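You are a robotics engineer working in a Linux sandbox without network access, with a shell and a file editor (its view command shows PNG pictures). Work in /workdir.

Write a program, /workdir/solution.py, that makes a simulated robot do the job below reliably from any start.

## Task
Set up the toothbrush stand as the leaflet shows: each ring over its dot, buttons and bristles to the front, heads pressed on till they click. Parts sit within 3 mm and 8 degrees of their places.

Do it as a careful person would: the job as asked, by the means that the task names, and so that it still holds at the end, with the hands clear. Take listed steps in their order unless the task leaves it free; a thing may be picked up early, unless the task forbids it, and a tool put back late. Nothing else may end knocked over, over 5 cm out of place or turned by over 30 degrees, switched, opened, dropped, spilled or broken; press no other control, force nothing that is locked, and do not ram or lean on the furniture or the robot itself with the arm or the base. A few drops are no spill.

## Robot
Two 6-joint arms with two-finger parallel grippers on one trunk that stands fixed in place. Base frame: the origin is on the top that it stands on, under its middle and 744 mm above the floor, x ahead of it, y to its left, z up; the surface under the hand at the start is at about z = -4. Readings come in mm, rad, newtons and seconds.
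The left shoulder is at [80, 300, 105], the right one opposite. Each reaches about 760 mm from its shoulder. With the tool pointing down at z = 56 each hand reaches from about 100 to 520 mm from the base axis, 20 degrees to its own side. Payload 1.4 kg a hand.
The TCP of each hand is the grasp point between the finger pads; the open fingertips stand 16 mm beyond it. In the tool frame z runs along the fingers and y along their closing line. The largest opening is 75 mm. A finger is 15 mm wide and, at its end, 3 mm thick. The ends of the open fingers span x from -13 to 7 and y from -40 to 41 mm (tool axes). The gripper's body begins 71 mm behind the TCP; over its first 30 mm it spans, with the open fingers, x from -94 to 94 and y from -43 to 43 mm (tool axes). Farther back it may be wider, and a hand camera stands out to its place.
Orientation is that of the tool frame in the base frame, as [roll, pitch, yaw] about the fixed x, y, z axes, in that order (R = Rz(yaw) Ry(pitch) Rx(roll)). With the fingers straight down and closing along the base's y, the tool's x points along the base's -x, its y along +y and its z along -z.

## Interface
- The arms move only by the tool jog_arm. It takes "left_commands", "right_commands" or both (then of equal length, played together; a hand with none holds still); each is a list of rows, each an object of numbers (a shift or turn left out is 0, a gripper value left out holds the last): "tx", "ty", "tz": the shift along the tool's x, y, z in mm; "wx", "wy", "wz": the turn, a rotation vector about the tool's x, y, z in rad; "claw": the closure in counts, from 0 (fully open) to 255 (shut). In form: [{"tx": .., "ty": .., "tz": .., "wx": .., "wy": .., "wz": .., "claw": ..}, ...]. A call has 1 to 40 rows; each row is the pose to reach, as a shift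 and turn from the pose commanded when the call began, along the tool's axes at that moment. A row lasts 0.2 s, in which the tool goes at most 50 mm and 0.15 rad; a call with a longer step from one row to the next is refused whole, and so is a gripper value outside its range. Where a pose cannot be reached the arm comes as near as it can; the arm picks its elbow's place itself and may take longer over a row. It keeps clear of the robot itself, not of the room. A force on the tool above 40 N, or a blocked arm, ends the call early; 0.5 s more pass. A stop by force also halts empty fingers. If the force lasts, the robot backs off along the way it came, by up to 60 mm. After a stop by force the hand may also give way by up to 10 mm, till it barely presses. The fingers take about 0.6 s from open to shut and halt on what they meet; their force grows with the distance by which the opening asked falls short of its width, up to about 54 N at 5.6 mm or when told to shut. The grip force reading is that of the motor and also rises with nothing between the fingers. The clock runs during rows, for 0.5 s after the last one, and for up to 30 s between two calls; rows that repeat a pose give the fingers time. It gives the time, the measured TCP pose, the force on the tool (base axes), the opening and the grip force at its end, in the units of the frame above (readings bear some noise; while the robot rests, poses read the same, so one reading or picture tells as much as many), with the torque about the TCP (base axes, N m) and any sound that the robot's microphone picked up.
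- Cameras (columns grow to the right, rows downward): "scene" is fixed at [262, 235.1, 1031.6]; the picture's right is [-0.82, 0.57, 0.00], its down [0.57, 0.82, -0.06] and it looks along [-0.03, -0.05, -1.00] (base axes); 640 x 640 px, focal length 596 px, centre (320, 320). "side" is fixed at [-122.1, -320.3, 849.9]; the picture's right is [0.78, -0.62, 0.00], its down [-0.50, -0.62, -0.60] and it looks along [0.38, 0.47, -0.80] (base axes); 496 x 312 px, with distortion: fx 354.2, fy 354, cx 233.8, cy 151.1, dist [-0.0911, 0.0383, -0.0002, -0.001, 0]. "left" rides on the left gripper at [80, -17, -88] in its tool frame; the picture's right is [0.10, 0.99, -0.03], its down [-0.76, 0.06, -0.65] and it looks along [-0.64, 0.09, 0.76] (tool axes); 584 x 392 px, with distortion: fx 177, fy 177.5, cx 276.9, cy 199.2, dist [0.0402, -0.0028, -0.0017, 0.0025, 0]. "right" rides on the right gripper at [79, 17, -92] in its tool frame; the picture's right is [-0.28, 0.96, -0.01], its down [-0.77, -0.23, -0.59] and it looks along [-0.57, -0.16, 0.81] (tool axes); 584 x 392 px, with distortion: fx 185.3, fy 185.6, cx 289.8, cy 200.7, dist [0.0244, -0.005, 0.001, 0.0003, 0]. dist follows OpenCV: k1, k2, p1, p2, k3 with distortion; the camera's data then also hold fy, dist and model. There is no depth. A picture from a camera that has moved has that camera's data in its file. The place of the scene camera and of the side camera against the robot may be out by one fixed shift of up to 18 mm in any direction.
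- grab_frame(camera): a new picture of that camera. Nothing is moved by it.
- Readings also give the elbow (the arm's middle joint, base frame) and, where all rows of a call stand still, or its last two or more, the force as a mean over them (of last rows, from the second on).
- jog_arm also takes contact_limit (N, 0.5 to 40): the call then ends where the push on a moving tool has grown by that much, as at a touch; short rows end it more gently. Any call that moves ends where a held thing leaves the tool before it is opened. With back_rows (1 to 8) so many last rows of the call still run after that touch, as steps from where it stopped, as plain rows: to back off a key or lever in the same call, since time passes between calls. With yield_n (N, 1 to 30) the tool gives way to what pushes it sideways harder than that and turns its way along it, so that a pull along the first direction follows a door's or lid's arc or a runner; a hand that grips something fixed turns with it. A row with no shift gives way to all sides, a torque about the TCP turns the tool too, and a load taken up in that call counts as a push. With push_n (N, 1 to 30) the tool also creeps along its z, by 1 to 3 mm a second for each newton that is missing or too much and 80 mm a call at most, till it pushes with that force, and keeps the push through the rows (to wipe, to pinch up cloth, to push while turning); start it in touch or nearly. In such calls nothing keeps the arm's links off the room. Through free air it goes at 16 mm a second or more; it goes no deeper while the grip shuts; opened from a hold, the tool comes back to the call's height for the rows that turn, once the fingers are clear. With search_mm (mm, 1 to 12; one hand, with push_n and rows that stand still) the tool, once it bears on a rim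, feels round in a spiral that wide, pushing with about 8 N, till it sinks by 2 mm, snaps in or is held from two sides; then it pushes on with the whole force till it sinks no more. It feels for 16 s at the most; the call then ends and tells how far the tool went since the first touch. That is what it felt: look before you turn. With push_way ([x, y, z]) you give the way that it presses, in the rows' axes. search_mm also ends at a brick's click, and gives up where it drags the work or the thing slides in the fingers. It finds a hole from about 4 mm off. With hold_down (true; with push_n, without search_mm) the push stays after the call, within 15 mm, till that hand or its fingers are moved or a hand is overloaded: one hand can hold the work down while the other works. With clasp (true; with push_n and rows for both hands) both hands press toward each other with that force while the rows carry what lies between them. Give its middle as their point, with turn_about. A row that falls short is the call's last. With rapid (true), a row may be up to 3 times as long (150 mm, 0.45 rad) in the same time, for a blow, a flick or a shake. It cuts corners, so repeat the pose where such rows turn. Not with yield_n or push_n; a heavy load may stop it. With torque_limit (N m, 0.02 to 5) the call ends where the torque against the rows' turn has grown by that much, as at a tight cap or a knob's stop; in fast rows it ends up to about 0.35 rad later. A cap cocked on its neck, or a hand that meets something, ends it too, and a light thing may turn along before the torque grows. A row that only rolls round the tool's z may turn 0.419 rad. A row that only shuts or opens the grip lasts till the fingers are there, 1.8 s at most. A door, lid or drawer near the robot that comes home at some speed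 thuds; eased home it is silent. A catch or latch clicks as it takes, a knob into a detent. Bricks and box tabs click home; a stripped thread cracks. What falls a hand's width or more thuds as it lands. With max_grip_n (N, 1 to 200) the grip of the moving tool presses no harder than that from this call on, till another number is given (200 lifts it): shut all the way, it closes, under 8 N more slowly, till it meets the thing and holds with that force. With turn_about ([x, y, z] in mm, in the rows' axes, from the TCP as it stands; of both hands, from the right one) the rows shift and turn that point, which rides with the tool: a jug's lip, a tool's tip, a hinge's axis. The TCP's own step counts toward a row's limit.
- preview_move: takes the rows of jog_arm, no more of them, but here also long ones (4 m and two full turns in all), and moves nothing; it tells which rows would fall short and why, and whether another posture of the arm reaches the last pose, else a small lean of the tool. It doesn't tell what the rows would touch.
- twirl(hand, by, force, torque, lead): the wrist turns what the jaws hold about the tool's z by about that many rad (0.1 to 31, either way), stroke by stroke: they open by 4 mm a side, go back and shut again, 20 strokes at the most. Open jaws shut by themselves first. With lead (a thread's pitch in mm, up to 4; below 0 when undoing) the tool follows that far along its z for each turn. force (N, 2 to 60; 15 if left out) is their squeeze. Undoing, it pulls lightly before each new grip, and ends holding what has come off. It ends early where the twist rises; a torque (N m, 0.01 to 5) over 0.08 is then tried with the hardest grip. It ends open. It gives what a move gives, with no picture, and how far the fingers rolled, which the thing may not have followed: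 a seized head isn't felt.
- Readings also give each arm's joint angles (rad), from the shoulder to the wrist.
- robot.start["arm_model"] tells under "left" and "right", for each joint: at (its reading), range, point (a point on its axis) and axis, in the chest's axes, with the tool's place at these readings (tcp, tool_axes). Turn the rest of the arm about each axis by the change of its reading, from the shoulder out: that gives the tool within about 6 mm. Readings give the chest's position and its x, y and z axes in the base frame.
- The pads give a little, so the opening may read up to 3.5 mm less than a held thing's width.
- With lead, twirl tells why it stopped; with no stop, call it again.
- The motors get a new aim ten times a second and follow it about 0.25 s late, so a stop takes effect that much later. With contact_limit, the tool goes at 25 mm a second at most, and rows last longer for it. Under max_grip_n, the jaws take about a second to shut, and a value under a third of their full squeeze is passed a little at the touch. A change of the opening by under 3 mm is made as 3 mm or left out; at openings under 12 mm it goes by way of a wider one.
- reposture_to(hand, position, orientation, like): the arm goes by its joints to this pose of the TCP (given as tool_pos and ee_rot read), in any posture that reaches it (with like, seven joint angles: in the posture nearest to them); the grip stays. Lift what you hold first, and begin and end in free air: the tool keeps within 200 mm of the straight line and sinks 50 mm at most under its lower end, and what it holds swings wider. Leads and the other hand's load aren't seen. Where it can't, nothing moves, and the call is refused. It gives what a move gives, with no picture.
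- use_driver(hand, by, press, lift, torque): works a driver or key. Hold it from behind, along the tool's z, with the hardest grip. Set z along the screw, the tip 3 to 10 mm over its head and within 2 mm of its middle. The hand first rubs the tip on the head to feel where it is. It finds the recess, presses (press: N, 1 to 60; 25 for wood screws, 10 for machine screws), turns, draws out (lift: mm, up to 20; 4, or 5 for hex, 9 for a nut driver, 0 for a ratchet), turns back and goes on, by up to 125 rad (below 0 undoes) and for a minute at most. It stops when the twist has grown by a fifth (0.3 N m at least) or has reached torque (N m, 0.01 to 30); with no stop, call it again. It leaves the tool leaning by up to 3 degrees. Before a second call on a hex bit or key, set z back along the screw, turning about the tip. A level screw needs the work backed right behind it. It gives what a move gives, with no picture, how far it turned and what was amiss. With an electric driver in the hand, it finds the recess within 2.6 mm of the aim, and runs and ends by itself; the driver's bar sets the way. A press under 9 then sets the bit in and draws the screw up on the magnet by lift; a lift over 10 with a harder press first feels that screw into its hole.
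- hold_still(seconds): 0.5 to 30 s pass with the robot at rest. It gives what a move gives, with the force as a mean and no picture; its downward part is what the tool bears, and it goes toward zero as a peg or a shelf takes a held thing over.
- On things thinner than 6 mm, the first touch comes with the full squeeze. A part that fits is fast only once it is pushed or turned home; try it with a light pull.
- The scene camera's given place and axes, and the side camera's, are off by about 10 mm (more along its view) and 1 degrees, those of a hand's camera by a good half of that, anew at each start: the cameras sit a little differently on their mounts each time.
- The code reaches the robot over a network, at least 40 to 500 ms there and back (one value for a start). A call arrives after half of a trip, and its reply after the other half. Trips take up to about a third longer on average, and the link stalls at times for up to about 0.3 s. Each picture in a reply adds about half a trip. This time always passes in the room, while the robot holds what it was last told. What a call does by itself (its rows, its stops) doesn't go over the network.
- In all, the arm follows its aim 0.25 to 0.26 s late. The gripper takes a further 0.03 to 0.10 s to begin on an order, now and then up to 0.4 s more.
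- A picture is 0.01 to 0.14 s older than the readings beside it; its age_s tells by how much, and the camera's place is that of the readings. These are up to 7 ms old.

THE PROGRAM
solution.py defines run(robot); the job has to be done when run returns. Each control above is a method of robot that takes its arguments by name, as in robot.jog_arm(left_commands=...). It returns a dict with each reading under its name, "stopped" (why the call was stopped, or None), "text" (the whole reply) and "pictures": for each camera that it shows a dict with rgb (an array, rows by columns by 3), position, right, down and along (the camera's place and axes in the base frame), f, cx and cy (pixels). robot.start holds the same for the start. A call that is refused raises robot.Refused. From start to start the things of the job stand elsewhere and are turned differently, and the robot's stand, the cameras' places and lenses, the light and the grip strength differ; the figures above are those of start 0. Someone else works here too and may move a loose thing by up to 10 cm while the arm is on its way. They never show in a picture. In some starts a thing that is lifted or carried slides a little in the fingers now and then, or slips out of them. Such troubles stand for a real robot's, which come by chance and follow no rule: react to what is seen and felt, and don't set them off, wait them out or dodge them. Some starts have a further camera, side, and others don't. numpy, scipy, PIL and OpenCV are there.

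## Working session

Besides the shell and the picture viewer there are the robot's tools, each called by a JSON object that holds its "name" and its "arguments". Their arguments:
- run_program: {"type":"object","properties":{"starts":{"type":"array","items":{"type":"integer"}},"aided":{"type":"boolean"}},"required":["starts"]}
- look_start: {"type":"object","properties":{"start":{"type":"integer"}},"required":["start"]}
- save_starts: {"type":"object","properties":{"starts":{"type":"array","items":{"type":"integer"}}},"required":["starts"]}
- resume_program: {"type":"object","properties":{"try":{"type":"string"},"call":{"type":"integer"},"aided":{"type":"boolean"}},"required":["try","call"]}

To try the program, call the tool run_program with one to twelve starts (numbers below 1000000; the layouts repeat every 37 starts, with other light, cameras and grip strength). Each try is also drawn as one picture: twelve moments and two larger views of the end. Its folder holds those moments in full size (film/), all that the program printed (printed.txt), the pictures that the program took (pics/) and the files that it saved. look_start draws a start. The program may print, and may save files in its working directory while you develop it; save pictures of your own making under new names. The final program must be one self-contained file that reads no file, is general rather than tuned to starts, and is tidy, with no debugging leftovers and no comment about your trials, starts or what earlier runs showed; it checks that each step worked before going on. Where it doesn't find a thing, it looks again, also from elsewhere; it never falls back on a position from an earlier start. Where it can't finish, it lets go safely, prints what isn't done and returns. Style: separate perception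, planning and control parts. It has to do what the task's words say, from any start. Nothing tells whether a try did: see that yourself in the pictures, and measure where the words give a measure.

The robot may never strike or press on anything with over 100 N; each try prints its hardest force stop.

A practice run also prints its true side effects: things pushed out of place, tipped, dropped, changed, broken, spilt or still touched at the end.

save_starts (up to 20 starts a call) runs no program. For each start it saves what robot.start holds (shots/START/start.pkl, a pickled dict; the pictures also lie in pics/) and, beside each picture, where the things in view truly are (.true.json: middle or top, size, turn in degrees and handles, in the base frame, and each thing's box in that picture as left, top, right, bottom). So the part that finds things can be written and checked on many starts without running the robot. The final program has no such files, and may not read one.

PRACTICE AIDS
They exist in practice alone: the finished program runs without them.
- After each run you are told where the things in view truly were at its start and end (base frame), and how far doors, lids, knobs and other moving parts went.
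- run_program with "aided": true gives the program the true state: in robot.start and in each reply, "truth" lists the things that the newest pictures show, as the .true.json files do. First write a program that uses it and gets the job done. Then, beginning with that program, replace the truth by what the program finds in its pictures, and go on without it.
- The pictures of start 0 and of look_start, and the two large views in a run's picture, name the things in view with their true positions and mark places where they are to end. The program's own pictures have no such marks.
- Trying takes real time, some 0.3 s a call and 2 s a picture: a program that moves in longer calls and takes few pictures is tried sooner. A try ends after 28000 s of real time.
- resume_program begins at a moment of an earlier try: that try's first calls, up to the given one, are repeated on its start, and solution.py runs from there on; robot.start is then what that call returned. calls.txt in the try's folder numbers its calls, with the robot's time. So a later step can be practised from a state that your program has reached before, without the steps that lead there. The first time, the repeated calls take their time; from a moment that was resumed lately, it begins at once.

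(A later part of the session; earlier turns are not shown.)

```bash
cd /workdir && cat src/22_edges.py; sed -n 1,140p src/24_find.py; cat dev/t109.py; cat dev/t108.py
```

```text
# ======================================================================================
# Perception: fitting outlines to the edges in pictures
# ======================================================================================

def find_edges(view, points, outward, reach):
    """Looks across projected outline points for the nearest strong edge.

    Returns how many pixels outward each edge lies, the directions of the search and a weight for each.
    """
    pixels = view.project(points)
    along = unit(view.project(points + 0.1 * np.cross(unit(points - view.eye), outward)) - pixels)
    across = along[:, ::-1] * [1, -1]
    steps = np.arange(-np.ceil(2 * reach) - 2, np.ceil(2 * reach) + 3) / 2
    line = pixels[:, None] + steps[:, None] * across[:, None]
    strips = view.sample(view.levels, np.hstack([line + side * along[:, None] for side in (-0.8, 0, 0.8)]))
    profile = strips.reshape(len(points), 3, len(steps), 3).mean(1)
    slope = norm(profile[:, 2:] - profile[:, :-2])
    before, here, after, steps = slope[:, :-2], slope[:, 1:-1], slope[:, 2:], steps[2:-2]
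    score = np.sqrt(here) * ((here >= before) & (here > after)) * np.exp(-0.5 * (steps / reach) ** 2)
    pick = np.arange(len(points)), score.argmax(1)
    before, here, after = before[pick], here[pick], after[pick]
    offset = steps[pick[1]] + np.clip(0.25 * (after - before) / np.maximum(2 * here - before - after, 1e-6), -0.3, 0.3)
    return offset, across, (score[pick] > 0) * np.clip((here - 4) / 12, 0, 1)


def open_to_view(view, points, others):
    """Which points the picture shows, clear of the robot and of other things."""
    seen = view.shows(view.project(points)) & (unapply(view.pose, points)[..., 2] > 20)
    for other in others:
        if seen.any():
            seen[seen] = ~other.hides(view.eye, points[seen])
    return seen


@dataclass
class Fit:
    """A fitted pose, the growth in size, the share of the outline that lies on edges, and the share in view."""
    pose: np.ndarray
    growth: float
    support: float
    seen: float


def credible(shift, ray, depth_share=0.35):
    """What to take for real of a shift that one picture shows; along the line of sight it tells the least."""
    return 0.8 * shift + (depth_share - 0.8) * (shift @ ray) * ray


def fit_outline(shape, pose, views, freedom, others=(), reach=4.0, pivot=None, growth=0.0):
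    """Moves a shape until its outline lies on the pictures' edges.

    The columns of freedom are the likely errors of the pose: shifts and turns about the pivot.
    Each picture may be out by a small shift of its own, and all edges by a common swell.
    """
    pivot = apply(pose, shape.middle) if pivot is None else pivot
    size = freedom.shape[1]
    values = np.zeros(size + 2 + 2 * len(views))

    def current():
        motion = freedom @ values[:size]
        return shifted(turned_about(pivot, motion[3:]) @ pose, motion[:3]), pivot + motion[:3], 1 + growth * values[size]

    for span in np.maximum(reach * 0.72 ** np.arange(8), 1.5):
        moved, centre, grown = current()
        normal, pull = np.eye(len(values)), -values.copy()
        on_edge = in_view = best_share = 0.0
        for k, view in enumerate(views):
            points, outward = shape.outline(unapply(moved, view.eye))
            points, outward = apply(moved, grown * points), outward @ moved[:3, :3].T
            seen = open_to_view(view, points, others)
            if seen.sum() < 5:
                continue
            points, outward, pixel = points[seen], outward[seen], view.pixel_size(centre)
            offsets, across, weights = find_edges(view, points, outward, span)
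            gradient = ((view.project(points[:, None] + 0.1 * np.eye(3)) - view.project(points)[:, None])
                        * across[:, None]).sum(2) / 0.1
            slopes = np.zeros((len(points), len(values)))
            slopes[:, :size] = np.hstack([gradient, np.cross(points - centre, gradient)]) @ freedom
            slopes[:, size] = growth * (gradient * (points - moved[:3, 3])).sum(1)
            slopes[:, size + 1] = 0.2
            slopes[:, size + 2 + 2 * k:size + 4 + 2 * k] = across * view.doubt / pixel
            errors = offsets - slopes[:, size + 1:] @ values[size + 1:]
            worth = min(1.0, 1.2 / pixel) ** 2
            on_edge += worth * ((weights > 0.15) & (abs(errors) < max(0.8, 0.7 / pixel))).sum()
            in_view, best_share = in_view + worth * len(points), max(best_share, seen.mean())
            weights = worth * weights / (1 + (errors / (0.35 * span)) ** 2) / 0.8 ** 2
            normal += slopes.T @ (slopes * weights[:, None])
            pull += slopes.T @ (weights * errors)
        values += np.linalg.solve(normal, pull)
    moved, _, grown = current()
    return Fit(moved, grown, on_edge / max(in_view, 1e-6), best_share)


# ======================================================================================
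# Perception: finding the stand and the parts
# ======================================================================================

@dataclass(eq=False)
class Part:
    """A part as it was last seen.

    With it go how well its colour stood out, the share of its outline in view, and how much of that lay on edges.
    """
    kind: Kind
    colour: str
    shape: Shape
    pose: np.ndarray
    contrast: float = 0.0
    seen: float = 0.0
    support: float = 0.0

    def __str__(self):
        return f"{self.colour} {self.kind.name}"

    @property
    def score(self):
        return np.sqrt(max(self.contrast, 0) * max(self.support - 0.25, 0) / 0.75)

    @property
    def middle(self):
        return apply(self.pose, self.shape.middle)

    @property
    def lying(self):
        return abs(self.pose[2, 2]) < 0.7

    def hides(self, eye, points):
        rays, offset = unit(points - eye), self.middle - eye
        if (norm(np.cross(rays, offset)) > self.shape.middle[2] + self.kind.radius).all():
            return np.zeros(len(points), bool)
        return self.shape.hides(unapply(self.pose, eye), unapply(self.pose, points), 1.0)

    def overlaps(self, other):
        mine, theirs = (apply(part.pose, part.shape.discs[:, :3]) for part in (self, other))
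        return (norm(mine[:, None] - theirs) < 0.6 * (self.shape.discs[:, 6:7] + other.shape.discs[:, 6])).any()


class Group:
    """Several things that are fitted as one, in the base frame."""

    def __init__(self, site, parts):
        self.things, self.parts = [site] + parts, parts

    def outline(self, eye):
        rows = []
        for thing in self.things:
            points, outward = thing.shape.outline(unapply(thing.pose, eye))
            row = np.hstack([apply(thing.pose, points), outward @ thing.pose[:3, :3].T])
            for part in self.parts:
                row = row if part is thing else row[~part.hides(eye, row[:, :3])]
            rows.append(row)
        return np.hsplit(np.vstack(rows), 2)


class Site:
    """The stand, the board under it, and the gap from that to the board of the next work place on its left.

    The stand's x points to its front, its y to the robot's right.
    """

    BOARD_THICKNESS, BOARD_BORDER = 9.0, 8.0

    def __init__(self, pose, scale, dot_colours):
        self.pose, self.scale, self.dot_colours = pose, scale, dot_colours
        self.shape = stand_shape(scale)
        self.board_pose, self.board_edges, self.gap = pose, (np.inf, np.inf, np.inf), 0.0

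    def spot(self, point):
        return self.pose @ make_pose(position=self.scale * np.array(point))

    def inside_board(self, points):
        """How far points lie inside the board's front, left and right edge."""
        front, right, _ = np.moveaxis(unapply(self.board_pose, points), -1, 0)
        return np.min([edge - out for edge, out in zip(self.board_edges, (front, -right, right))], 0)

    def floor(self, points):
        """The height of what a thing would rest on at some points: the table, a board or the stand's plate."""
        off_board = np.maximum(self.inside_board(points), self.next_door(points)) < 0
        rise = np.select([self.under_stand(points), off_board], [PLATE_TOP, -self.BOARD_THICKNESS])
        return self.board_pose[2, 3] + self.scale * rise

    def height_of(self, part):
        """How far a part floats over the floor."""
        points = apply(part.pose, part.shape.creases[:, 0])
        return points[:, 2].min() - self.floor(points).min()

    def under_stand(self, points):
        return (abs(unapply(self.pose, points)[..., :2]) < self.scale * np.add(PLATE_CORNER, PLATE[0][0] - 3)).all(-1)

    def looks_like(self, colour, points):
        """Which points lie where the stand itself has a colour."""
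        if colour in self.dot_colours:
            return norm((points - self.spot(DOTS[self.dot_colours.index(colour)])[:3, 3])[..., :2]) < DOT_RADIUS
        return self.under_stand(points) & (colour == "white")

    def far_off(self, points):
        return (self.inside_board(points) < -240) | (unapply(self.board_pose, points)[..., 0] < -380)

    def walled(self, points):
        """At which points walls may stand: far off the board, save on the left, where the table goes on."""
        front, right, _ = np.moveaxis(unapply(self.board_pose, points), -1, 0)
        return self.far_off(points) & ((right > -self.board_edges[1]) | (front < -380))

    def next_door(self, points):
        """How far points lie inside the board of the next work place."""
        front, right, _ = np.moveaxis(unapply(self.board_pose, points), -1, 0)
        return np.minimum(-right - self.board_edges[1] - self.gap, self.board_edges[0] + 15 - front)

    def in_work_area(self, points):
        return ~self.far_off(points) & (self.next_door(points) < 15)

    def unknown_heights(self, points):
        """How high things may stand outside the work area: next door they are low at the edge and tall at the back."""
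        depth, behind = self.next_door(points) - 14, -190 - unapply(self.board_pose, points)[..., 0]
        next_door = np.minimum(2.2 * depth, 125) + 3 * np.maximum(behind, 0)
        return np.select([depth > -14 * (behind > 0), self.far_off(points)], [next_door, 130], -np.inf)


def best_views(views, point, count):
    seeing = [view for view in views if open_to_view(view, point + circle(8, 0, around(4)), ()).sum() > 2]
    return sorted(seeing, key=lambda view: norm(view.eye - point) / view.focal[0])[:count]


def find_plates(views, palette):
    """Yields the white patches that have the size of the stand's plate: their middles, directions and scales."""
    grid = level_grid((40, -650), (600, 650), 3, PLATE_TOP)
    tints, counts = common_tints(views, grid)
    for least in (0.5, 0.15, 0.9):
        plates = ndimage.binary_fill_holes((palette.likeness("white", tints) > least) & (counts > 1))
        labels, count = ndimage.label(cv2.morphologyEx(plates.astype(np.uint8), cv2.MORPH_OPEN,
                                                       cv2.getStructuringElement(cv2.MORPH_ELLIPSE, (17, 17))))
from harness import *
D=[r for k in(0,1) for r in pickle.load(open(f'/workdir/dev/cache/inhand{k}.pkl','rb'))]
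K=float(sys.argv[1]); 
for kind in KN:
    R=[r for r in D if r['kind']==kind]; true=lambda r:norm(r['ek'])>4.5 or 4<abs(r['tilt'][0]-r['tilt'][1])<170
    for r in R:
        C=r['C']; sup=(C[:,0]*C[:,1]+.7*K)/(C[:,1]+K); sw=np.tile(Porter.SWINGS,len(r['slides'])); i=(sup[:-1]+.4*C[:-1,2]-.2*abs(sw)).argmax(); r['g']=sup[i]-sup[-1]; r['i']=i; r['s']=sup
    N=[r for r in R if not true(r)]; print(kind,len(N),'seen',np.percentile([r['C'][-1,1] for r in N],[0,5,50]),'gain',np.percentile([r['g'] for r in N],[50,95,100]))
    for r in R:
        if norm(r['ek'])>7 or r['g']>.13: c=r['C'][r['i']]; print('  ','T' if true(r) else 'F',r['run'].replace('_start','_'),r['n'],r['C'][-1,:2],c[:2],'%.2f'%r['g'],r['ek'].round(),c[3:].round())
"false and true detections of a move in the fingers"
from t103 import *
k=int(sys.argv[1]); out=[]; C=[]; sh=lib.sharpen
def spy(p,*a): f=sh(p,*a); C.append(f); return f
lib.sharpen=spy
for run in ALL[k::2]:
    for (l,n,(g,),Sg,p,Tg),(l2,n2,(h,),S,q,T) in pairs(run):
        t=nearest(q,T); tg=nearest(p,Tg)
        if t is None or tg is None or norm(q.middle-t['centre'])>60: continue
        seen,likely=Sg.fit_at_grip(p,g); H=HANDLINGS[p.kind]; hold=min([Hold(p,*x,14) for x in H.holds+H.lying_holds],key=lambda o:norm(unapply(g.tool,apply(p.pose,o.point))[:2]))
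        grip=hold.squared(invert(seen)@g.tool); first=[float(x.split()[2]) for x in open(f'/workdir/runs/{run}/log.txt') if x.split()[1:2]==['gripped'] and int(x.split()[0])<n2][-1]
        C.clear(); b=S.fit_in_hand(q,grip,h,hold.point,hold.slides(first-h.opening),Porter.SWINGS); a=S.fit_in_hand(q,grip,h,hold.point)
        keep=replace(q,pose=h.tool@invert(hold.squared(invert(likely)@g.tool))); tl=lambda p:np.degrees(np.arccos(min(p.pose[2,2],1)))
        out.append(dict(C=np.array([np.r_[c.support,c.seen,c.contrast,c.middle-t["centre"],tl(c)-t["tilt"]] for c in C]),slides=hold.slides(first-h.opening),run=run,n=n2,kind=p.kind.name,a=(a.support,a.contrast),b=(b.support,b.contrast),ek=keep.middle-t['centre'],ea=a.middle-t['centre'],eb=b.middle-t['centre'],tilt=(t['tilt'],tl(keep),tl(a),tl(b)),foot=(b.pose-a.pose)[:3,3],shrink=first-h.opening,drift=(a.pose-h.tool@invert(grip))[:3,3]))
pickle.dump(out,open(f'/workdir/dev/cache/inhand{k}.pkl','wb')); print(len(out))
```

```bash
cd /workdir && sed -n 140,385p src/24_find.py; cd dev && python t109.py 0.25
```

```text
                                                       cv2.getStructuringElement(cv2.MORPH_ELLIPSE, (17, 17))))
        for label in range(1, count + 1):
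            centre, sides, angle = cv2.minAreaRect(grid[labels == label, :2].astype(np.float32))
            scale = max(sides) / (2 * (PLATE_CORNER[1] + PLATE[0][0]))
            if 0.8 < scale < 1.25 and 2.3 < max(sides) / min(sides) < 4:
                yield centre, np.radians(angle) + np.pi / 2 * (sides[0] > sides[1]), scale


def find_stand(views, palette):
    """Looks for a long white plate with three dots of different colours."""
    for centre, front, scale in find_plates(views, palette):
        near = best_views(views, np.r_[centre, PLATE_TOP], 14)
        fits = [fit_outline(stand_shape(scale), make_pose(rot_z(front + flip), np.r_[centre, height]), near,
                            np.diag([8, 8, 8, 0, 0, 0.05]), reach=7, growth=0.05)
                for flip in (0, np.pi) for height in (-6, 2, 10)]
        fit = max(fits, key=lambda fit: fit.support)
        inside, outside = (np.median(common_tints(near, apply(fit.pose, scale * fit.growth * rings))[0], 1)
                           for rings in DOTS[:, None] + circle(np.array([4, 15])[:, None, None], 0, around(8)))
        names = palette.name_dots(inside - outside)
        if names:
            palette.colours.update(zip(names, inside))
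            return Site(fit.pose, scale * fit.growth, names)
    return None


def find_board(views, palette, site):
    """Finds the light border of the board around the stand, the dark board next to it, and the floor's colours."""
    distances, edges, insides, outsides = np.arange(0, 300, 1.5), [], [], []
    for direction, start, widths in (((1, 0, 0), 58, (-250, 250)), ((0, -1, 0), 200, (-200, 40)),
                                     ((0, 1, 0), 200, (-40, 200))):
        lines = ((start + distances)[:, None, None] * np.array(direction)
                 + np.linspace(*widths, 60)[:, None] * np.cross(UP, direction))
        profile = np.median(common_tints(views, apply(site.pose, site.scale * lines))[0], 1)
        rise = (profile[4:] - profile[:-4]) @ [0, -1, 10]
        border = np.argmax(rise > min(0.25, 0.6 * rise.max())) + 3
        edges.append(site.scale * (start + distances[border] + site.BOARD_BORDER))
        insides.append(profile[max(border - 40, 0):border - 2])
        outsides.append(profile[border + 12:border + 28])
        if direction[1] < 0:
            site.gap = site.scale * (distances[22 + rise[border + 20:border + 80].argmin()] - 2 * site.BOARD_BORDER)
    site.board_edges = tuple(edges)
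    palette.colours.update(board=np.median(np.vstack(insides), 0), table=np.median(np.vstack(outsides), 0))


def resting_pose(part, rotation, spot):
    """The pose in which a part, so turned, has its middle over a spot of the floor."""
    lowest = (part.shape.creases[:, 0] @ rotation[2]).min()
    return make_pose(rotation, spot - np.r_[(rotation @ part.shape.middle)[:2], lowest])


def lying_turn(kind, direction, roll=0.0):
    return rot_z(direction) @ rot_y(np.pi / 2 - kind.taper) @ rot_z(roll)


def colour_contrast(part, views, palette, others=(), shifts=np.zeros((1, 3)), band=0.0):
    """How much more of a part's colour lies just inside its outline than outside, for some shifts of it."""
    total, weight = np.zeros(len(shifts)), 1e-6
    for view in views:
        points, outward = part.shape.outline(unapply(part.pose, view.eye), marks=False)
        every = slice(None, None, len(points) // 40 + 1)
        points, outward = apply(part.pose, points[every]), outward[every] @ part.pose[:3, :3].T
        seen, pixel = open_to_view(view, points, others), view.pixel_size(part.middle)
        if seen.sum() > 5:
            step = outward[seen] * max(band, 1.6 * pixel, 1.4, 0.13 * part.kind.radius)
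            pixels = view.project(np.vstack([points[seen] - step, points[seen] + step]) + shifts[:, None])
            contrast = palette.contrast(part.colour, *np.hsplit(view.sample(view.tints, pixels), 2))
            one_sided = norm(contrast @ (outward[seen] - outward[seen].mean(0))) / seen.sum()
            worth = seen.mean() * min(1.0, 1.2 / pixel) ** 2
            total, weight = total + worth * (contrast.mean(1) - 0.7 * one_sided), weight + worth
    return total / max(weight, 0.3)


def align_by_colour(part, spot, lying, views, palette, others):
    """The best resting pose of a part near a spot."""
    def trial(direction, centre, along, across):
        rotation = lying_turn(part.kind, direction) if lying else part.pose[:3, :3]
        shifts = level_grid((-2, -2), (3, 3), 1, 0).reshape(-1, 3) * [along, across, 0] @ rot_z(direction).T
        moved = replace(part, pose=resting_pose(part, rotation, centre))
        scores = colour_contrast(moved, views, palette, others, shifts, band=0.8 * across)
        return scores.max(), direction, centre + shifts[scores.argmax()], rotation

    across = 0.3 * part.kind.radius
    along, turn = max(across, 0.25 * part.shape.middle[2] * lying), np.pi / 8
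    trials = [trial(direction, spot, along, across) for direction in around(16 if lying else 1)]
    for _ in range(3):
        _, direction, centre, _ = max(trials, key=lambda row: row[0])
        along, across, turn = 0.55 * along, 0.55 * across, 0.5 * turn
        trials = [trial(direction + side * turn, centre, along, across) for side in ((-1, 0, 1) if lying else (0,))]
    contrast, _, centre, rotation = max(trials, key=lambda row: row[0])
    return replace(part, pose=resting_pose(part, rotation, centre), contrast=contrast)


def align_freely(part, views, palette, others, step, sway):
    """A part moved, in ever smaller steps along each axis, and tilted by some sway, to where its colour shows best."""
    shifts = np.unique(np.array(list(itertools.product((-1, -0.5, 0, 0.5, 1), repeat=3))) * step, axis=0)
    tilts = np.unique(level_grid((-1, -1), (2, 2), 1, 0).reshape(-1, 3) * sway, axis=0)
    for share in 0.72 ** np.arange(7):
        trials = [replace(part, pose=part.pose @ turned_about(part.shape.middle, share * tilt)) for tilt in tilts]
        scores = np.array([colour_contrast(trial, views, palette, others, share * shifts, 0.45 * share * part.kind.radius)
                           for trial in trials])
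        trial, shift = np.unravel_index((scores - 1e-4 * norm(shifts) - 1e-3 * norm(tilts)[:, None]).argmax(), scores.shape)
        part = replace(part, pose=shifted(trials[trial].pose, share * shifts[shift]))
    return part


def end_for_end(part):
    pivot = part.shape.bulk if part.kind is HANDLE else part.shape.middle
    return replace(part, pose=part.pose @ turned_about(pivot, [np.pi, 0, 0]))


def ways_round(part):
    """A part as it is, and end for end where it may rest so and its outline can tell."""
    return [part, end_for_end(part)] if part.kind is CUP or part.lying and part.kind.keyed else [part]


def find_mouth(cover, views):
    """A lying cover with its open end where slanting views show streaks inside a dark rim."""
    disc, lead = np.vstack([circle(radius, 0, around(6 * radius)) for radius in range(1, 8)]), 0.0
    for view in views:
        facing = unit(view.eye - cover.middle) @ cover.pose[:3, 2]
        points = np.vstack([disc, circle(10.3, 0, around(40))]) * cover.shape.scale + 2 * (facing > 0) * cover.shape.middle
        grey = 1000 * view.sample(view.tints, view.project(apply(cover.pose, points))[None])[0, :, 2]
        inner, plane = grey[:len(disc)], disc + UP
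        streaks = np.std(inner - plane @ np.linalg.lstsq(plane, inner)[0])
        lead += facing ** 3 * np.clip(streaks + np.median(inner) - np.median(grey[len(disc):]) - 3, -12, 12)
    return end_for_end(cover) if lead > 0 else cover


def turned_on_axis(part, angle):
    return replace(part, pose=part.pose @ make_pose(rot_z(angle)))


def face_forward(part, views, others):
    """A handle or head turned about its axis to where its dark panel or its blue bristles show."""
    angles, scale = around(72), part.shape.scale
    if part.kind is HANDLE:
        marked = circle(HANDLE.radius, np.linspace(55, 90, 5)[:, None], angles)
        plain = circle(HANDLE.radius - 1, np.linspace(106, 114, 5)[:, None], angles)
    else:
        marked = circle(np.linspace(5, 8.5, 5)[:, None], BRUSH_HEIGHT, angles)
        plain = circle(np.linspace(-2.5, -0.5, 5)[:, None], BRUSH_HEIGHT, angles)
    points = apply(part.pose, scale * np.vstack([marked, plain]))
    total, weight = np.zeros(72), np.full(72, 0.1)
    for view in views:
        step = np.subtract(*view.sample(view.tints, view.project(points)).reshape(2, 5, 72, 3).mean(1))
        worth = open_to_view(view, points[2], others) * open_to_view(view, points[7], others)
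        worth = worth / view.pixel_size(points[2, 0]) ** 2
        if part.kind is HANDLE:
            facing = (unit(view.eye - points[2]) * (circle(1, 0, angles) @ part.pose[:3, :3].T)).sum(1)
            worth, sign = worth * np.maximum(facing - 0.12, 0), np.clip(step @ [-2, 2, -10] - 0.6, -0.4, 0.4)
        else:
            sign = np.clip(step @ [-1, 1, 0], -0.15, 0.15)
        total, weight = total + worth * sign, weight + worth
    return turned_on_axis(part, angles[ndimage.gaussian_filter1d(total / weight, 5, mode="wrap").argmax()])


def tuft_points(part, view):
    """Rows of points across that side of a head's tufts which a picture shows, and how squarely it is seen."""
    sight = unit(unapply(part.pose, view.eye) - part.shape.scale * BRUSH_HEIGHT * UP)
    rows = circle(5.0, np.linspace(3.6, 7.8, 6)[:, None], np.arctan2(sight[1], -sight[2]) + np.linspace(-1, 1, 25))
    return part.shape.scale * (rows @ rot_y(np.pi / 2).T + BRUSH_HEIGHT * UP), 1 - sight[0] ** 2


def find_bristles(part, views):
    """A head turned about its axis to where close-ups show the most stripes on its tufts."""
    choices, strength = [turned_on_axis(part, angle) for angle in around(72)], np.zeros(72)
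    for (k, choice), view in itertools.product(enumerate(choices), views):
        points, worth = tuft_points(choice, view)
        grey = view.sample(view.tints, view.project(apply(choice.pose, points)))[..., 2].mean(0)
        strength[k] += worth * max(abs(np.diff(grey)).sum() - 2 * np.ptp(grey), 0)
    return choices[ndimage.gaussian_filter1d(strength, 3, mode="wrap").argmax()]


def follow_bristles(part, views):
    """A head turned a little, so that its brush runs along the stripes between the tufts."""
    turns = np.linspace(-0.35, 0.35, 71)
    strength = np.zeros(len(turns))
    for view in views:
        points, worth = tuft_points(part, view)
        middle = points.mean((0, 1))
        points = apply(part.pose, middle + (points - middle).reshape(-1, 3) @ rot_z(-turns))
        grey = view.sample(view.levels, view.project(points))[..., 0].reshape(len(turns), 6, 25)
        strength += worth * (np.diff(grey.mean(1)) ** 2).mean(1)
    return turned_on_axis(part, turns[ndimage.gaussian_filter1d(strength, 5).argmax()])


def resting_freedom(part, shift=3.0):
    """The likely errors of a part that rests on the floor."""
    freedom = np.diag([shift, shift, 0.7, 0, 0, 0.3 * (part.lying or part.kind.keyed)])
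    if part.lying:
        freedom[3:, 3] = 0.3 * part.kind.keyed * part.pose[:3, 2]
        freedom[3:, 4] = 0.02 * np.cross(UP, part.pose[:3, 2])
    return freedom


def sharpen(part, views, palette, others, freedom):
    """A part fitted to the edges in some pictures, and scored by its edges and its colour."""
    reach = max([3.0] + [min(2.2 / view.pixel_size(part.middle), 5) for view in views])
    fit = fit_outline(part.shape, part.pose, views, freedom, others, reach)
    part = replace(part, pose=fit.pose, seen=fit.seen, support=fit.support)
    return replace(part, contrast=colour_contrast(part, views, palette, others)[0])


def fit_part(part, views, palette, others, freedom):
    """A part fitted to some pictures; where it has a front, that is found anew."""
    if part.kind.keyed:
        part = face_forward(sharpen(part, views, palette, others, freedom), views, others)
    return sharpen(part, views, palette, others, freedom)


def find_blobs(kind, colour, palette, tints, background, step):
    """On a grid, how much each point is the very middle of a patch of a colour against a background."""
    patch = cv2.GaussianBlur(tints, (0, 0), 0.4 * kind.radius / step)
    blobs = cv2.GaussianBlur(np.float32(palette.contrast(colour, patch, background)), (0, 0), 0.5 * kind.radius / step)
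    blobs -= cv2.GaussianBlur(blobs, (0, 0), 2.0 * kind.radius / step)
    return blobs * (blobs == ndimage.maximum_filter(blobs, int(2 * kind.radius / step) | 1))


def find_parts(wanted, views, palette, site, known, ground, earlier=()):
    """Looks over a grid of the floor for loose parts of some kinds and colours; the likeliest come first.

    They may stand out from their surroundings, or from what earlier pictures show there.
    """
    step, found = ground[1, 0, 0] - ground[0, 0, 0], []
    ground = np.dstack([ground[..., :2], site.floor(ground)])
    groups = [views, earlier] if earlier else [views]
    overhead = functools.cache(lambda level: [common_tints(group, ground + level * UP) for group in groups])
    free = np.all([site.in_work_area(ground)]
                  + [norm(ground[..., :2] - part.middle[:2]) > part.kind.radius for part in known], 0)
    for (kind, colour), lying in itertools.product(dict.fromkeys(wanted), (False, True)):
        model = Part(kind, colour, part_shape(kind, site.scale), site.pose)
        height = 1.3 * kind.radius if lying else kind.plainest
        (tints, counts), *before = overhead(min((8, 24, 64, 110), key=lambda level: abs(level - height)))
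        backgrounds = [cv2.GaussianBlur(tints, (0, 0), 2.0 * kind.radius / step)]
        backgrounds += [cv2.GaussianBlur(old, (0, 0), 0.4 * kind.radius / step) for old, _ in before]
        guesses = []
        for background in backgrounds:
            blobs = find_blobs(kind, colour, palette, np.where(counts[..., None] > 0, tints, background), background, step)
            peaks = (blobs > 0.1) & free & ~site.looks_like(colour, ground)
            for spot in ground[peaks][np.argsort(-blobs[peaks])][:10 if lying else 40]:
                near = best_views(views, spot + 0.6 * height * UP, 8)
                guesses.append((align_by_colour(model, spot, lying, near, palette, known), near))
        for guess, near in sorted(guesses, key=lambda row: -row[0].contrast)[:8]:
            if guess.contrast > 0.15:
                found.append(fit_part(guess, near, palette, known, resting_freedom(guess)))
    return sorted(found, key=lambda part: -part.score)
handle 140 seen [0.36 0.41 0.52] gain [0.   0.06 0.16]
   T 025_4 158 [0.62 0.46] [0.73 0.81] 0.07 [ -2. -14.  31.] [-1. -6. -5.  4.]
   T 028_15 141 [0.54 0.56] [0.88 0.82] 0.24 [-1. -1. 31.] [-2. -0. -1. -3.]
   F 028_24 209 [0.73 0.52] [0.97 0.49] 0.16 [-0.  1. -2.] [-1. -0.  0. -1.]
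ring 100 seen [0.63 0.65 0.68] gain [0.   0.02 0.02]
head 103 seen [0.07 0.11 0.22] gain [0.   0.08 0.29]
   T 024_0 371 [0.7  0.23] [0.75 0.55] 0.04 [ 2.  7. 27.] [  3.   7.   6. -12.]
   F 024_0 500 [0.59 0.63] [0.81 0.59] 0.16 [ 0. -2.  4.] [ 2. -2.  1.  0.]
   T 024_0 728 [0.64 0.53] [1.   0.54] 0.25 [-1. -1. 16.] [ 1. -1. -1.  0.]
   F 025_7 359 [0.   0.12] [1.   0.07] 0.29 [ 1. -1. -2.] [ 2. -2.  0. -1.]
   F 026_56 348 [0.54 0.13] [0.94 0.16] 0.15 [2. 0. 2.] [ 1. -2. -4. 15.]
cover 95 seen [0.2  0.49 0.54] gain [0.01 0.14 0.38]
   F 025_7 659 [0.6  0.58] [1.   0.54] 0.28 [-0. -2. -3.] [ 1.  1. -1.  3.]
   F 024_7 514 [0.63 0.56] [1.   0.54] 0.25 [-0.  0. -2.] [ 0. -1.  2. -1.]
   T 025_2 597 [0.47 0.57] [0.98 0.6 ] 0.36 [-0.  3.  7.] [  -0.    1.    4. -168.]
   F 026_4 567 [0.71 0.56] [0.94 0.58] 0.16 [-1. -1.  3.] [ 2.  5. -1. -0.]
   T 026_7 437 [0.39 0.55] [1.   0.53] 0.42 [-2.  2. -2.] [-1.  2.  2. -3.]
   F 028_18 639 [0.51 0.51] [1.   0.45] 0.32 [-1.  0. -3.] [ 0. -0.  1.  2.]
   F 028_24 488 [0.45 0.57] [1.   0.52] 0.38 [-3. -2. -2.] [-2. -1.  1.  1.]
cup 59 seen [0.56 0.63 0.68] gain [0.   0.13 0.17]
   T 025_3 619 [0.78 0.55] [0.97 0.59] 0.14 [-1.  2.  4.] [-1.  1.  1. -1.]
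   T 025_7 741 [0.54 0.64] [0.92 0.66] 0.27 [1. 4. 5.] [-0.  1.  1. -1.]
   F 025_2 778 [0.5  0.69] [0.73 0.67] 0.17 [-1.  0. -0.] [-0.  2.  0.  3.]
```

```bash
cd /workdir && cat src/32_grips.py
```

```text
# ======================================================================================
# Planning: grips, and the places of the parts
# ======================================================================================

@dataclass(frozen=True)
class Handling:
    """How a kind of part is handled.

    Each hold is a height on the part's axis, and how far beyond the TCP that point lies. The part is lifted
    straight off the floor, and sinks by the plunge into its seat, which it enters a little toward the front.
    Once it is lower than the catch, it may be let go.
    """
    holds: tuple
    squeeze: float
    lean: float
    lift: float
    plunge: float
    catch: float
    entry: float = 0.0
    lying_holds: tuple = ()


HANDLINGS = {HANDLE: Handling(((76, 6), (55, 8)), squeeze=35, lean=0.4, lift=30, plunge=22, catch=15,
                              lying_holds=((65, 14), (32, 13), (90, 13))),
             RING: Handling(((4.5, 13.5),), squeeze=22, lean=0.3, lift=15, plunge=29, catch=7),
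             HEAD: Handling(((11, 10.5), (20, 10.5), (14, 14)), squeeze=200, lean=0.3, lift=25, plunge=20, catch=6,
                            lying_holds=((36, 13), (50, 13))),
             COVER: Handling(((19, 9), (14, 12), (15, 14.5)), squeeze=10, lean=0.4, lift=15, plunge=25, catch=12,
                             entry=1.4),
             CUP: Handling(((64, 0), (42, 8), (20, 10)), squeeze=15, lean=0.3, lift=15, plunge=8, catch=2)}
PLAYS = (14, 8)
LEANS, BEARINGS = np.radians(np.arange(-180, 180, 6)), np.radians(np.arange(0, 360, 7.5))
SPUN = np.add.outer(*[np.arange(len(BEARINGS))] * 2) % len(BEARINGS)
HOVER, SLIDE, SNAP_TRAVEL, HARDEST_PUSH = 15.0, 30.0, 9.0, 39.0


class Hold:
    """One way to hold a part: its width there, the opening to approach it with, and all grips.

    The grips are tool poses in the part's frame, by lean and bearing; the fingers close across its axis.
    """

    def __init__(self, part, height, depth, play):
        scale, (radii, heights) = part.shape.scale, np.transpose(part.kind.profile)
        self.widths_above = 2 * scale * np.interp(height + np.arange(70) / scale, heights, radii)
        self.point, self.width = height * scale * UP, self.widths_above[0]
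        passage = self.width + 2 if part.kind is HEAD and part.lying else 2 * max(part.kind.radius * scale, 9.5)
        self.opening = passage + play
        rotations = rot_z(BEARINGS) @ rot_y(np.pi - LEANS)[:, None]
        self.grips = make_pose(rotations, self.point - depth * rotations[..., 2])
        x, _, z = np.moveaxis(apply_all(invert(self.grips[:, 0]), part.shape.rims().reshape(-1, 3)), 2, 0)
        self.fits_hand = ~((z < -60) & ((x < 12) | (x > 55))).any(1, keepdims=True)

    def slides(self, shrinkage):
        """The ways by which the part may have slid down between the pads, if their gap has shrunk by so much."""
        return np.argmax(self.width - self.widths_above >= shrinkage - 0.3) + np.arange(-8, 17, 4)

    def squared(self, grip):
        """What a grip becomes as the pads close and centre the part between them."""
        grip = turned_about(self.point, swing(grip[:3, 1], grip[:3, 1] * [1, 1, 0])) @ grip
        return shifted(grip, unapply(grip, self.point)[1] * grip[:3, 1])


@dataclass
class Transfer:
    """A plan to move a part: the hand, the tool's pose in the part's frame, and the pose that the part is left in."""
    cost: float
    hand: str
    hold: Hold
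    grip: np.ndarray
    goal: np.ndarray
    to_seat: bool


class GripPlanner:
    """Plans how a part, held in one way, gets to its seat: at once, or by way of a rest on the floor.

    The shunned tool poses are those in which something went wrong before.
    """

    def __init__(self, part, seat, hold, reaches, shunned):
        self.part, self.seat, self.hold, self.reaches, self.shunned = part, seat, hold, reaches, shunned

    def grip_costs(self, hand, pose, rise, accepts=None):
        """How awkward each grip is with the part in a pose, and lifted from there; infinite where it cannot be done.

        Where there are few others, grips close to the robot's body count too, if the robot accepts them.
        """
        reach, tools = self.reaches[hand], pose @ self.hold.grips
        joints, lifted = (reach.calibration.joints_for(shifted(tools, height * UP)) for height in (0, rise))
        slack, slant = reach.calibration.slack(np.array([joints, lifted])).min(0), abs(tools[..., 2, 1])
        able = (slack > 0.05) & (tools[..., 2, 2] < 0.3) & (slant < 0.45) & self.hold.fits_hand
        able &= reach.travel(joints, lifted) < 40 + 4 * rise
        joints, lifted = joints[able], lifted[able]
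        margins, heights, gaps = reach.room(joints)
        if pose is self.part.pose and not reach.terrain.scene.site.under_stand(pose[:3, 3]):
            margins = np.minimum(margins, 2 * replace(reach, opening=self.hold.width).room(joints)[0])
        costs = (np.where((margins > 0) & (heights > -0.8) & (gaps > -28), 12 / np.maximum(margins, 1) ** 1.5, np.inf)
                 + 0.4 * np.maximum(1.5 - heights, 0) + 0.07 * np.maximum(12 - gaps, 0) + 0.04 / slack[able]
                 + 3 * slant[able] + 0.4 * joints[:, 4] ** 4)
        if self.part.kind is HEAD and pose is self.seat:
            costs += reach.strain(joints, HARDEST_PUSH - 6)
        tight = np.flatnonzero(np.isfinite(costs) & (gaps < 3))
        asked = 60 if accepts and np.isfinite(costs).sum() - len(tight) < 40 else 0
        for rank, k in enumerate(tight[np.argsort(costs[tight])]):
            if rank >= asked or not accepts(hand, [lifted[k], joints[k]]):
                costs[k] = np.inf
        out = np.full(able.shape, np.inf)
        out[able] = costs + (norm(pose[:2, 3] - reach.kinematics.base[:2]) / 530) ** 6
        for tool in self.shunned:
            out += 2.5 * np.exp(-(((tools - tool)[..., :3, :] / [0.6, 0.6, 0.6, 60]) ** 2).sum((-1, -2)))
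        return out

    def station(self, pose, rise, accepts=None):
        """Grip costs by hand, lean and bearing."""
        return np.array([self.grip_costs(hand, pose, rise, accepts) for hand in HANDS])

    @staticmethod
    def link(first, second):
        """The costs of going between two stations, by hand, lean, bearing and spin about the part's axis."""
        return first[..., None] + second[..., SPUN]

    def best(self, costs, pose, to_seat):
        hand, lean, bearing, spin = np.unravel_index(costs.argmin(), costs.shape)
        return Transfer(costs.min(), HANDS[hand], self.hold, self.hold.grips[lean, bearing],
                        pose @ make_pose(rot_z(BEARINGS[spin])), to_seat)

    def plans(self, rises, accepts, hindered):
        """Plans with ever more rests on the way. Of each, only the first transfer is given.

        A part that hinders another is only moved to a rest, well away from that.
        """
        part, spins = self.part, abs(wrap(BEARINGS))
        facing = {HANDLE: 1.8 + 0.8 * spins, HEAD: np.inf}.get(part.kind, 0.0)
        facing = np.where(spins > 0.01, facing, 0)
        start = self.station(part.pose, rises[0], accepts)
        if not np.isfinite(start).any():
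            return
        end = self.station(self.seat, rises[1]) + 0.8 * abs(LEANS - HANDLINGS[part.kind].lean)[:, None]
        if not (hindered or part.kind is HEAD and part.lying):
            yield self.best(self.link(start, end) + facing, self.seat, True)
        spots, uprights = free_spots(part, list(self.reaches.values()), hindered), []
        for turns in ([np.eye(3)], [lying_turn(part.kind, direction) for direction in around(6)]):
            plans = []
            for turn, spot in itertools.product(turns, spots):
                pose = resting_pose(part, turn, spot)
                if not self.reaches["left"].terrain.bears(replace(part, pose=pose)):
                    continue
                rest = self.station(pose, HOVER)
                onward = 3 + self.link(end, rest).min((0, 1, 2))
                onward = (onward[SPUN] + facing).min(1) + (np.inf if part.kind is HEAD and len(turns) > 1 else 0)
                for other, cost in uprights:
                    onward = np.minimum(onward, 3 + self.link(rest, other).min() + cost)
                if len(turns) == 1:
                    uprights.append((rest, onward.min()))
                plans.append(self.best(self.link(start, rest) + onward, pose, False))
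            yield from sorted(plans, key=lambda plan: plan.cost)[:1]


def free_spots(part, reaches, hindered=None):
    """A few spots of open floor for a part, which lie well for some arms, and away from a part that it hinders."""
    terrain = reaches[0].terrain
    site, size, half_length = terrain.scene.site, part.kind.radius + 8, part.shape.middle[2]
    spots = level_grid((140, -620), (470, 620), 15, 0).reshape(-1, 3)
    spots[:, 2], inside = site.floor(spots), site.inside_board(spots)
    spots = spots[(abs(inside) > size) & (inside > -130)]
    if hindered:
        spots = spots[norm(spots - hindered.middle) > 150]
    rings = [terrain.room(spots[:, None] + circle(radius, 3, around(24)))[0] >= 16
             for radius in np.r_[0, size / 2, np.arange(size, half_length + 90, 15)]]
    openness = np.logical_and.accumulate(rings).sum(0) - 2 * (abs(site.inside_board(spots)) < half_length + 5)
    ways = np.array([norm((spots - reach.kinematics.base)[:, :2]) for reach in reaches])
    costs = np.where(openness >= 3, abs(ways - 310).min(0) / 30 + ways.max(0) / 150 - openness, np.inf)
    chosen = []
    while len(chosen) < 5 and np.isfinite(costs).any():
        chosen.append(spots[costs.argmin()])
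        costs[norm(spots - chosen[-1]) < 90] = np.inf
    return chosen


def free_stance(part, grip, reach):
    """A pose in which a held part can be stood on open floor, if there is one."""
    poses = np.array([make_pose(rot_z(BEARINGS), spot) for spot in free_spots(part, [reach])]).reshape(-1, 4, 4)
    if not len(poses):
        return None
    low, high = (reach.calibration.joints_for(shifted(poses @ grip, height * UP)) for height in (0, HOVER + SLIDE))
    ease = np.where(reach.clearance(low) > 2, reach.calibration.slack(np.array([low, high])).min(0), -1)
    return poses[np.minimum(ease, 0.4).argmax()] if ease.max() > 0.05 else None


def lift_for(part, site):
    handling = HANDLINGS[part.kind]
    return handling.plunge + HOVER if site.under_stand(part.middle) else handling.lift


def plan_transfer(part, seat, reaches, accepts, shunned, hindered=None):
    """The best next move of a part toward its seat, if any. Other holds and less play are tried only at need."""
    handling, best = HANDLINGS[part.kind], None
    rises = lift_for(part, reaches["left"].terrain.scene.site), handling.plunge + HOVER
    holds = handling.holds + handling.lying_holds * int(part.lying)
    for rank, (play, (height, depth)) in enumerate(itertools.product(PLAYS, holds)):
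        hold = Hold(part, height, depth, play)
        opened = {hand: replace(reach, opening=hold.opening) for hand, reach in reaches.items()}
        for plan in GripPlanner(part, seat, hold, opened, shunned).plans(rises, accepts, hindered):
            plan.cost += rank
            best = plan if plan.cost < (best.cost if best else np.inf) else best
            if plan.cost < 7:
                break
        if best and best.cost < 12:
            break
    return best


def standoff(reach, tool):
    """A posture from which the open hand can slide to a tool pose along a straight line."""
    back = unit(tool[:3, 2] * [-1, -1, 0] + 0.01 * tool[:3, 0])
    outward = unit((tool[:3, 3] - reach.kinematics.base) * [1, 1, 0])
    best_cost, best = np.inf, None
    for direction in (-tool[:3, 2], UP, back + UP, back, UP + 0.5 * outward, UP + [0.6, 0, 0], 0.3 * UP + back,
                      UP - back, 0.3 * UP - back):
        distances = np.arange(0, 121, 6.0)
        joints = reach.calibration.joints_for(shifted(tool, distances[:, None] * unit(direction)))
        joints = joints[np.logical_and.accumulate(reach.calibration.slack(joints) > 0.005)]
        margins, heights, gaps = reach.room(joints)
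        for k in range(4, len(joints)):
            cost = (distances[k] / 60 + 16 / max(min(margins[k], heights[k], 16), 0.1) + 0.1 * max(-gaps[k], 0)
                    + 20 * (margins[:k] < min(margins[0], 4)).any() + max(min(gaps[0], 0) - gaps[:k + 1].min(), 0))
            if cost < best_cost - 0.1:
                best_cost, best = cost, joints[k]
    if best is None:
        raise Trouble("there is no room to draw the hand back")
    return best


@dataclass(eq=False)
class Place:
    """Where a part belongs on the stand, and the places below it that must be filled first."""
    kind: Kind
    colour: str
    side: str
    spot: np.ndarray
    below: tuple = ()
    done: bool = False
    tries: int = 0

    def __str__(self):
        return f"{self.colour} {self.kind.name} ({self.side})"

    def takes(self, part):
        return (part.kind, part.colour) == (self.kind, self.colour)

    def occupant(self, scene):
        """The part that was last known to be in this place or right over it."""
        seat = scene.site.spot(self.spot)
        return next((part for part in scene.parts if self.takes(part) and not part.lying
                     and norm(unapply(seat, part.pose[:3, 3]) / [12, 12, 50]) < 1), None)


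STEPS = (HANDLE, RING, HEAD, COVER, CUP)


def leaflet_places(site, parts):
    """All places in the leaflet's order. Within a step, the one farthest from the loose parts comes first."""
    places = [Place(CUP, "mint", side, spot) for side, spot in zip(HANDS, CUP_SEATS)]
    for side, socket, dot in zip(("left", "middle", "right"), SOCKETS, site.dot_colours):
        column = ()
        for kind, colour, spot in ((HANDLE, "white", (0, 0, 0)), (RING, dot, (0, 0, 125)), (HEAD, "white", (0, 0, 134)),
                                   (COVER, "blue", (0.8, 0, 182))):
            column += (Place(kind, colour, side, socket + spot, column),)
        places += column

    def rank(place):
        way = sum(norm(part.middle - site.spot(place.spot)[:3, 3]) for part in parts if part.kind is place.kind)
        return STEPS.index(place.kind), -way

    return sorted(places, key=rank)
```

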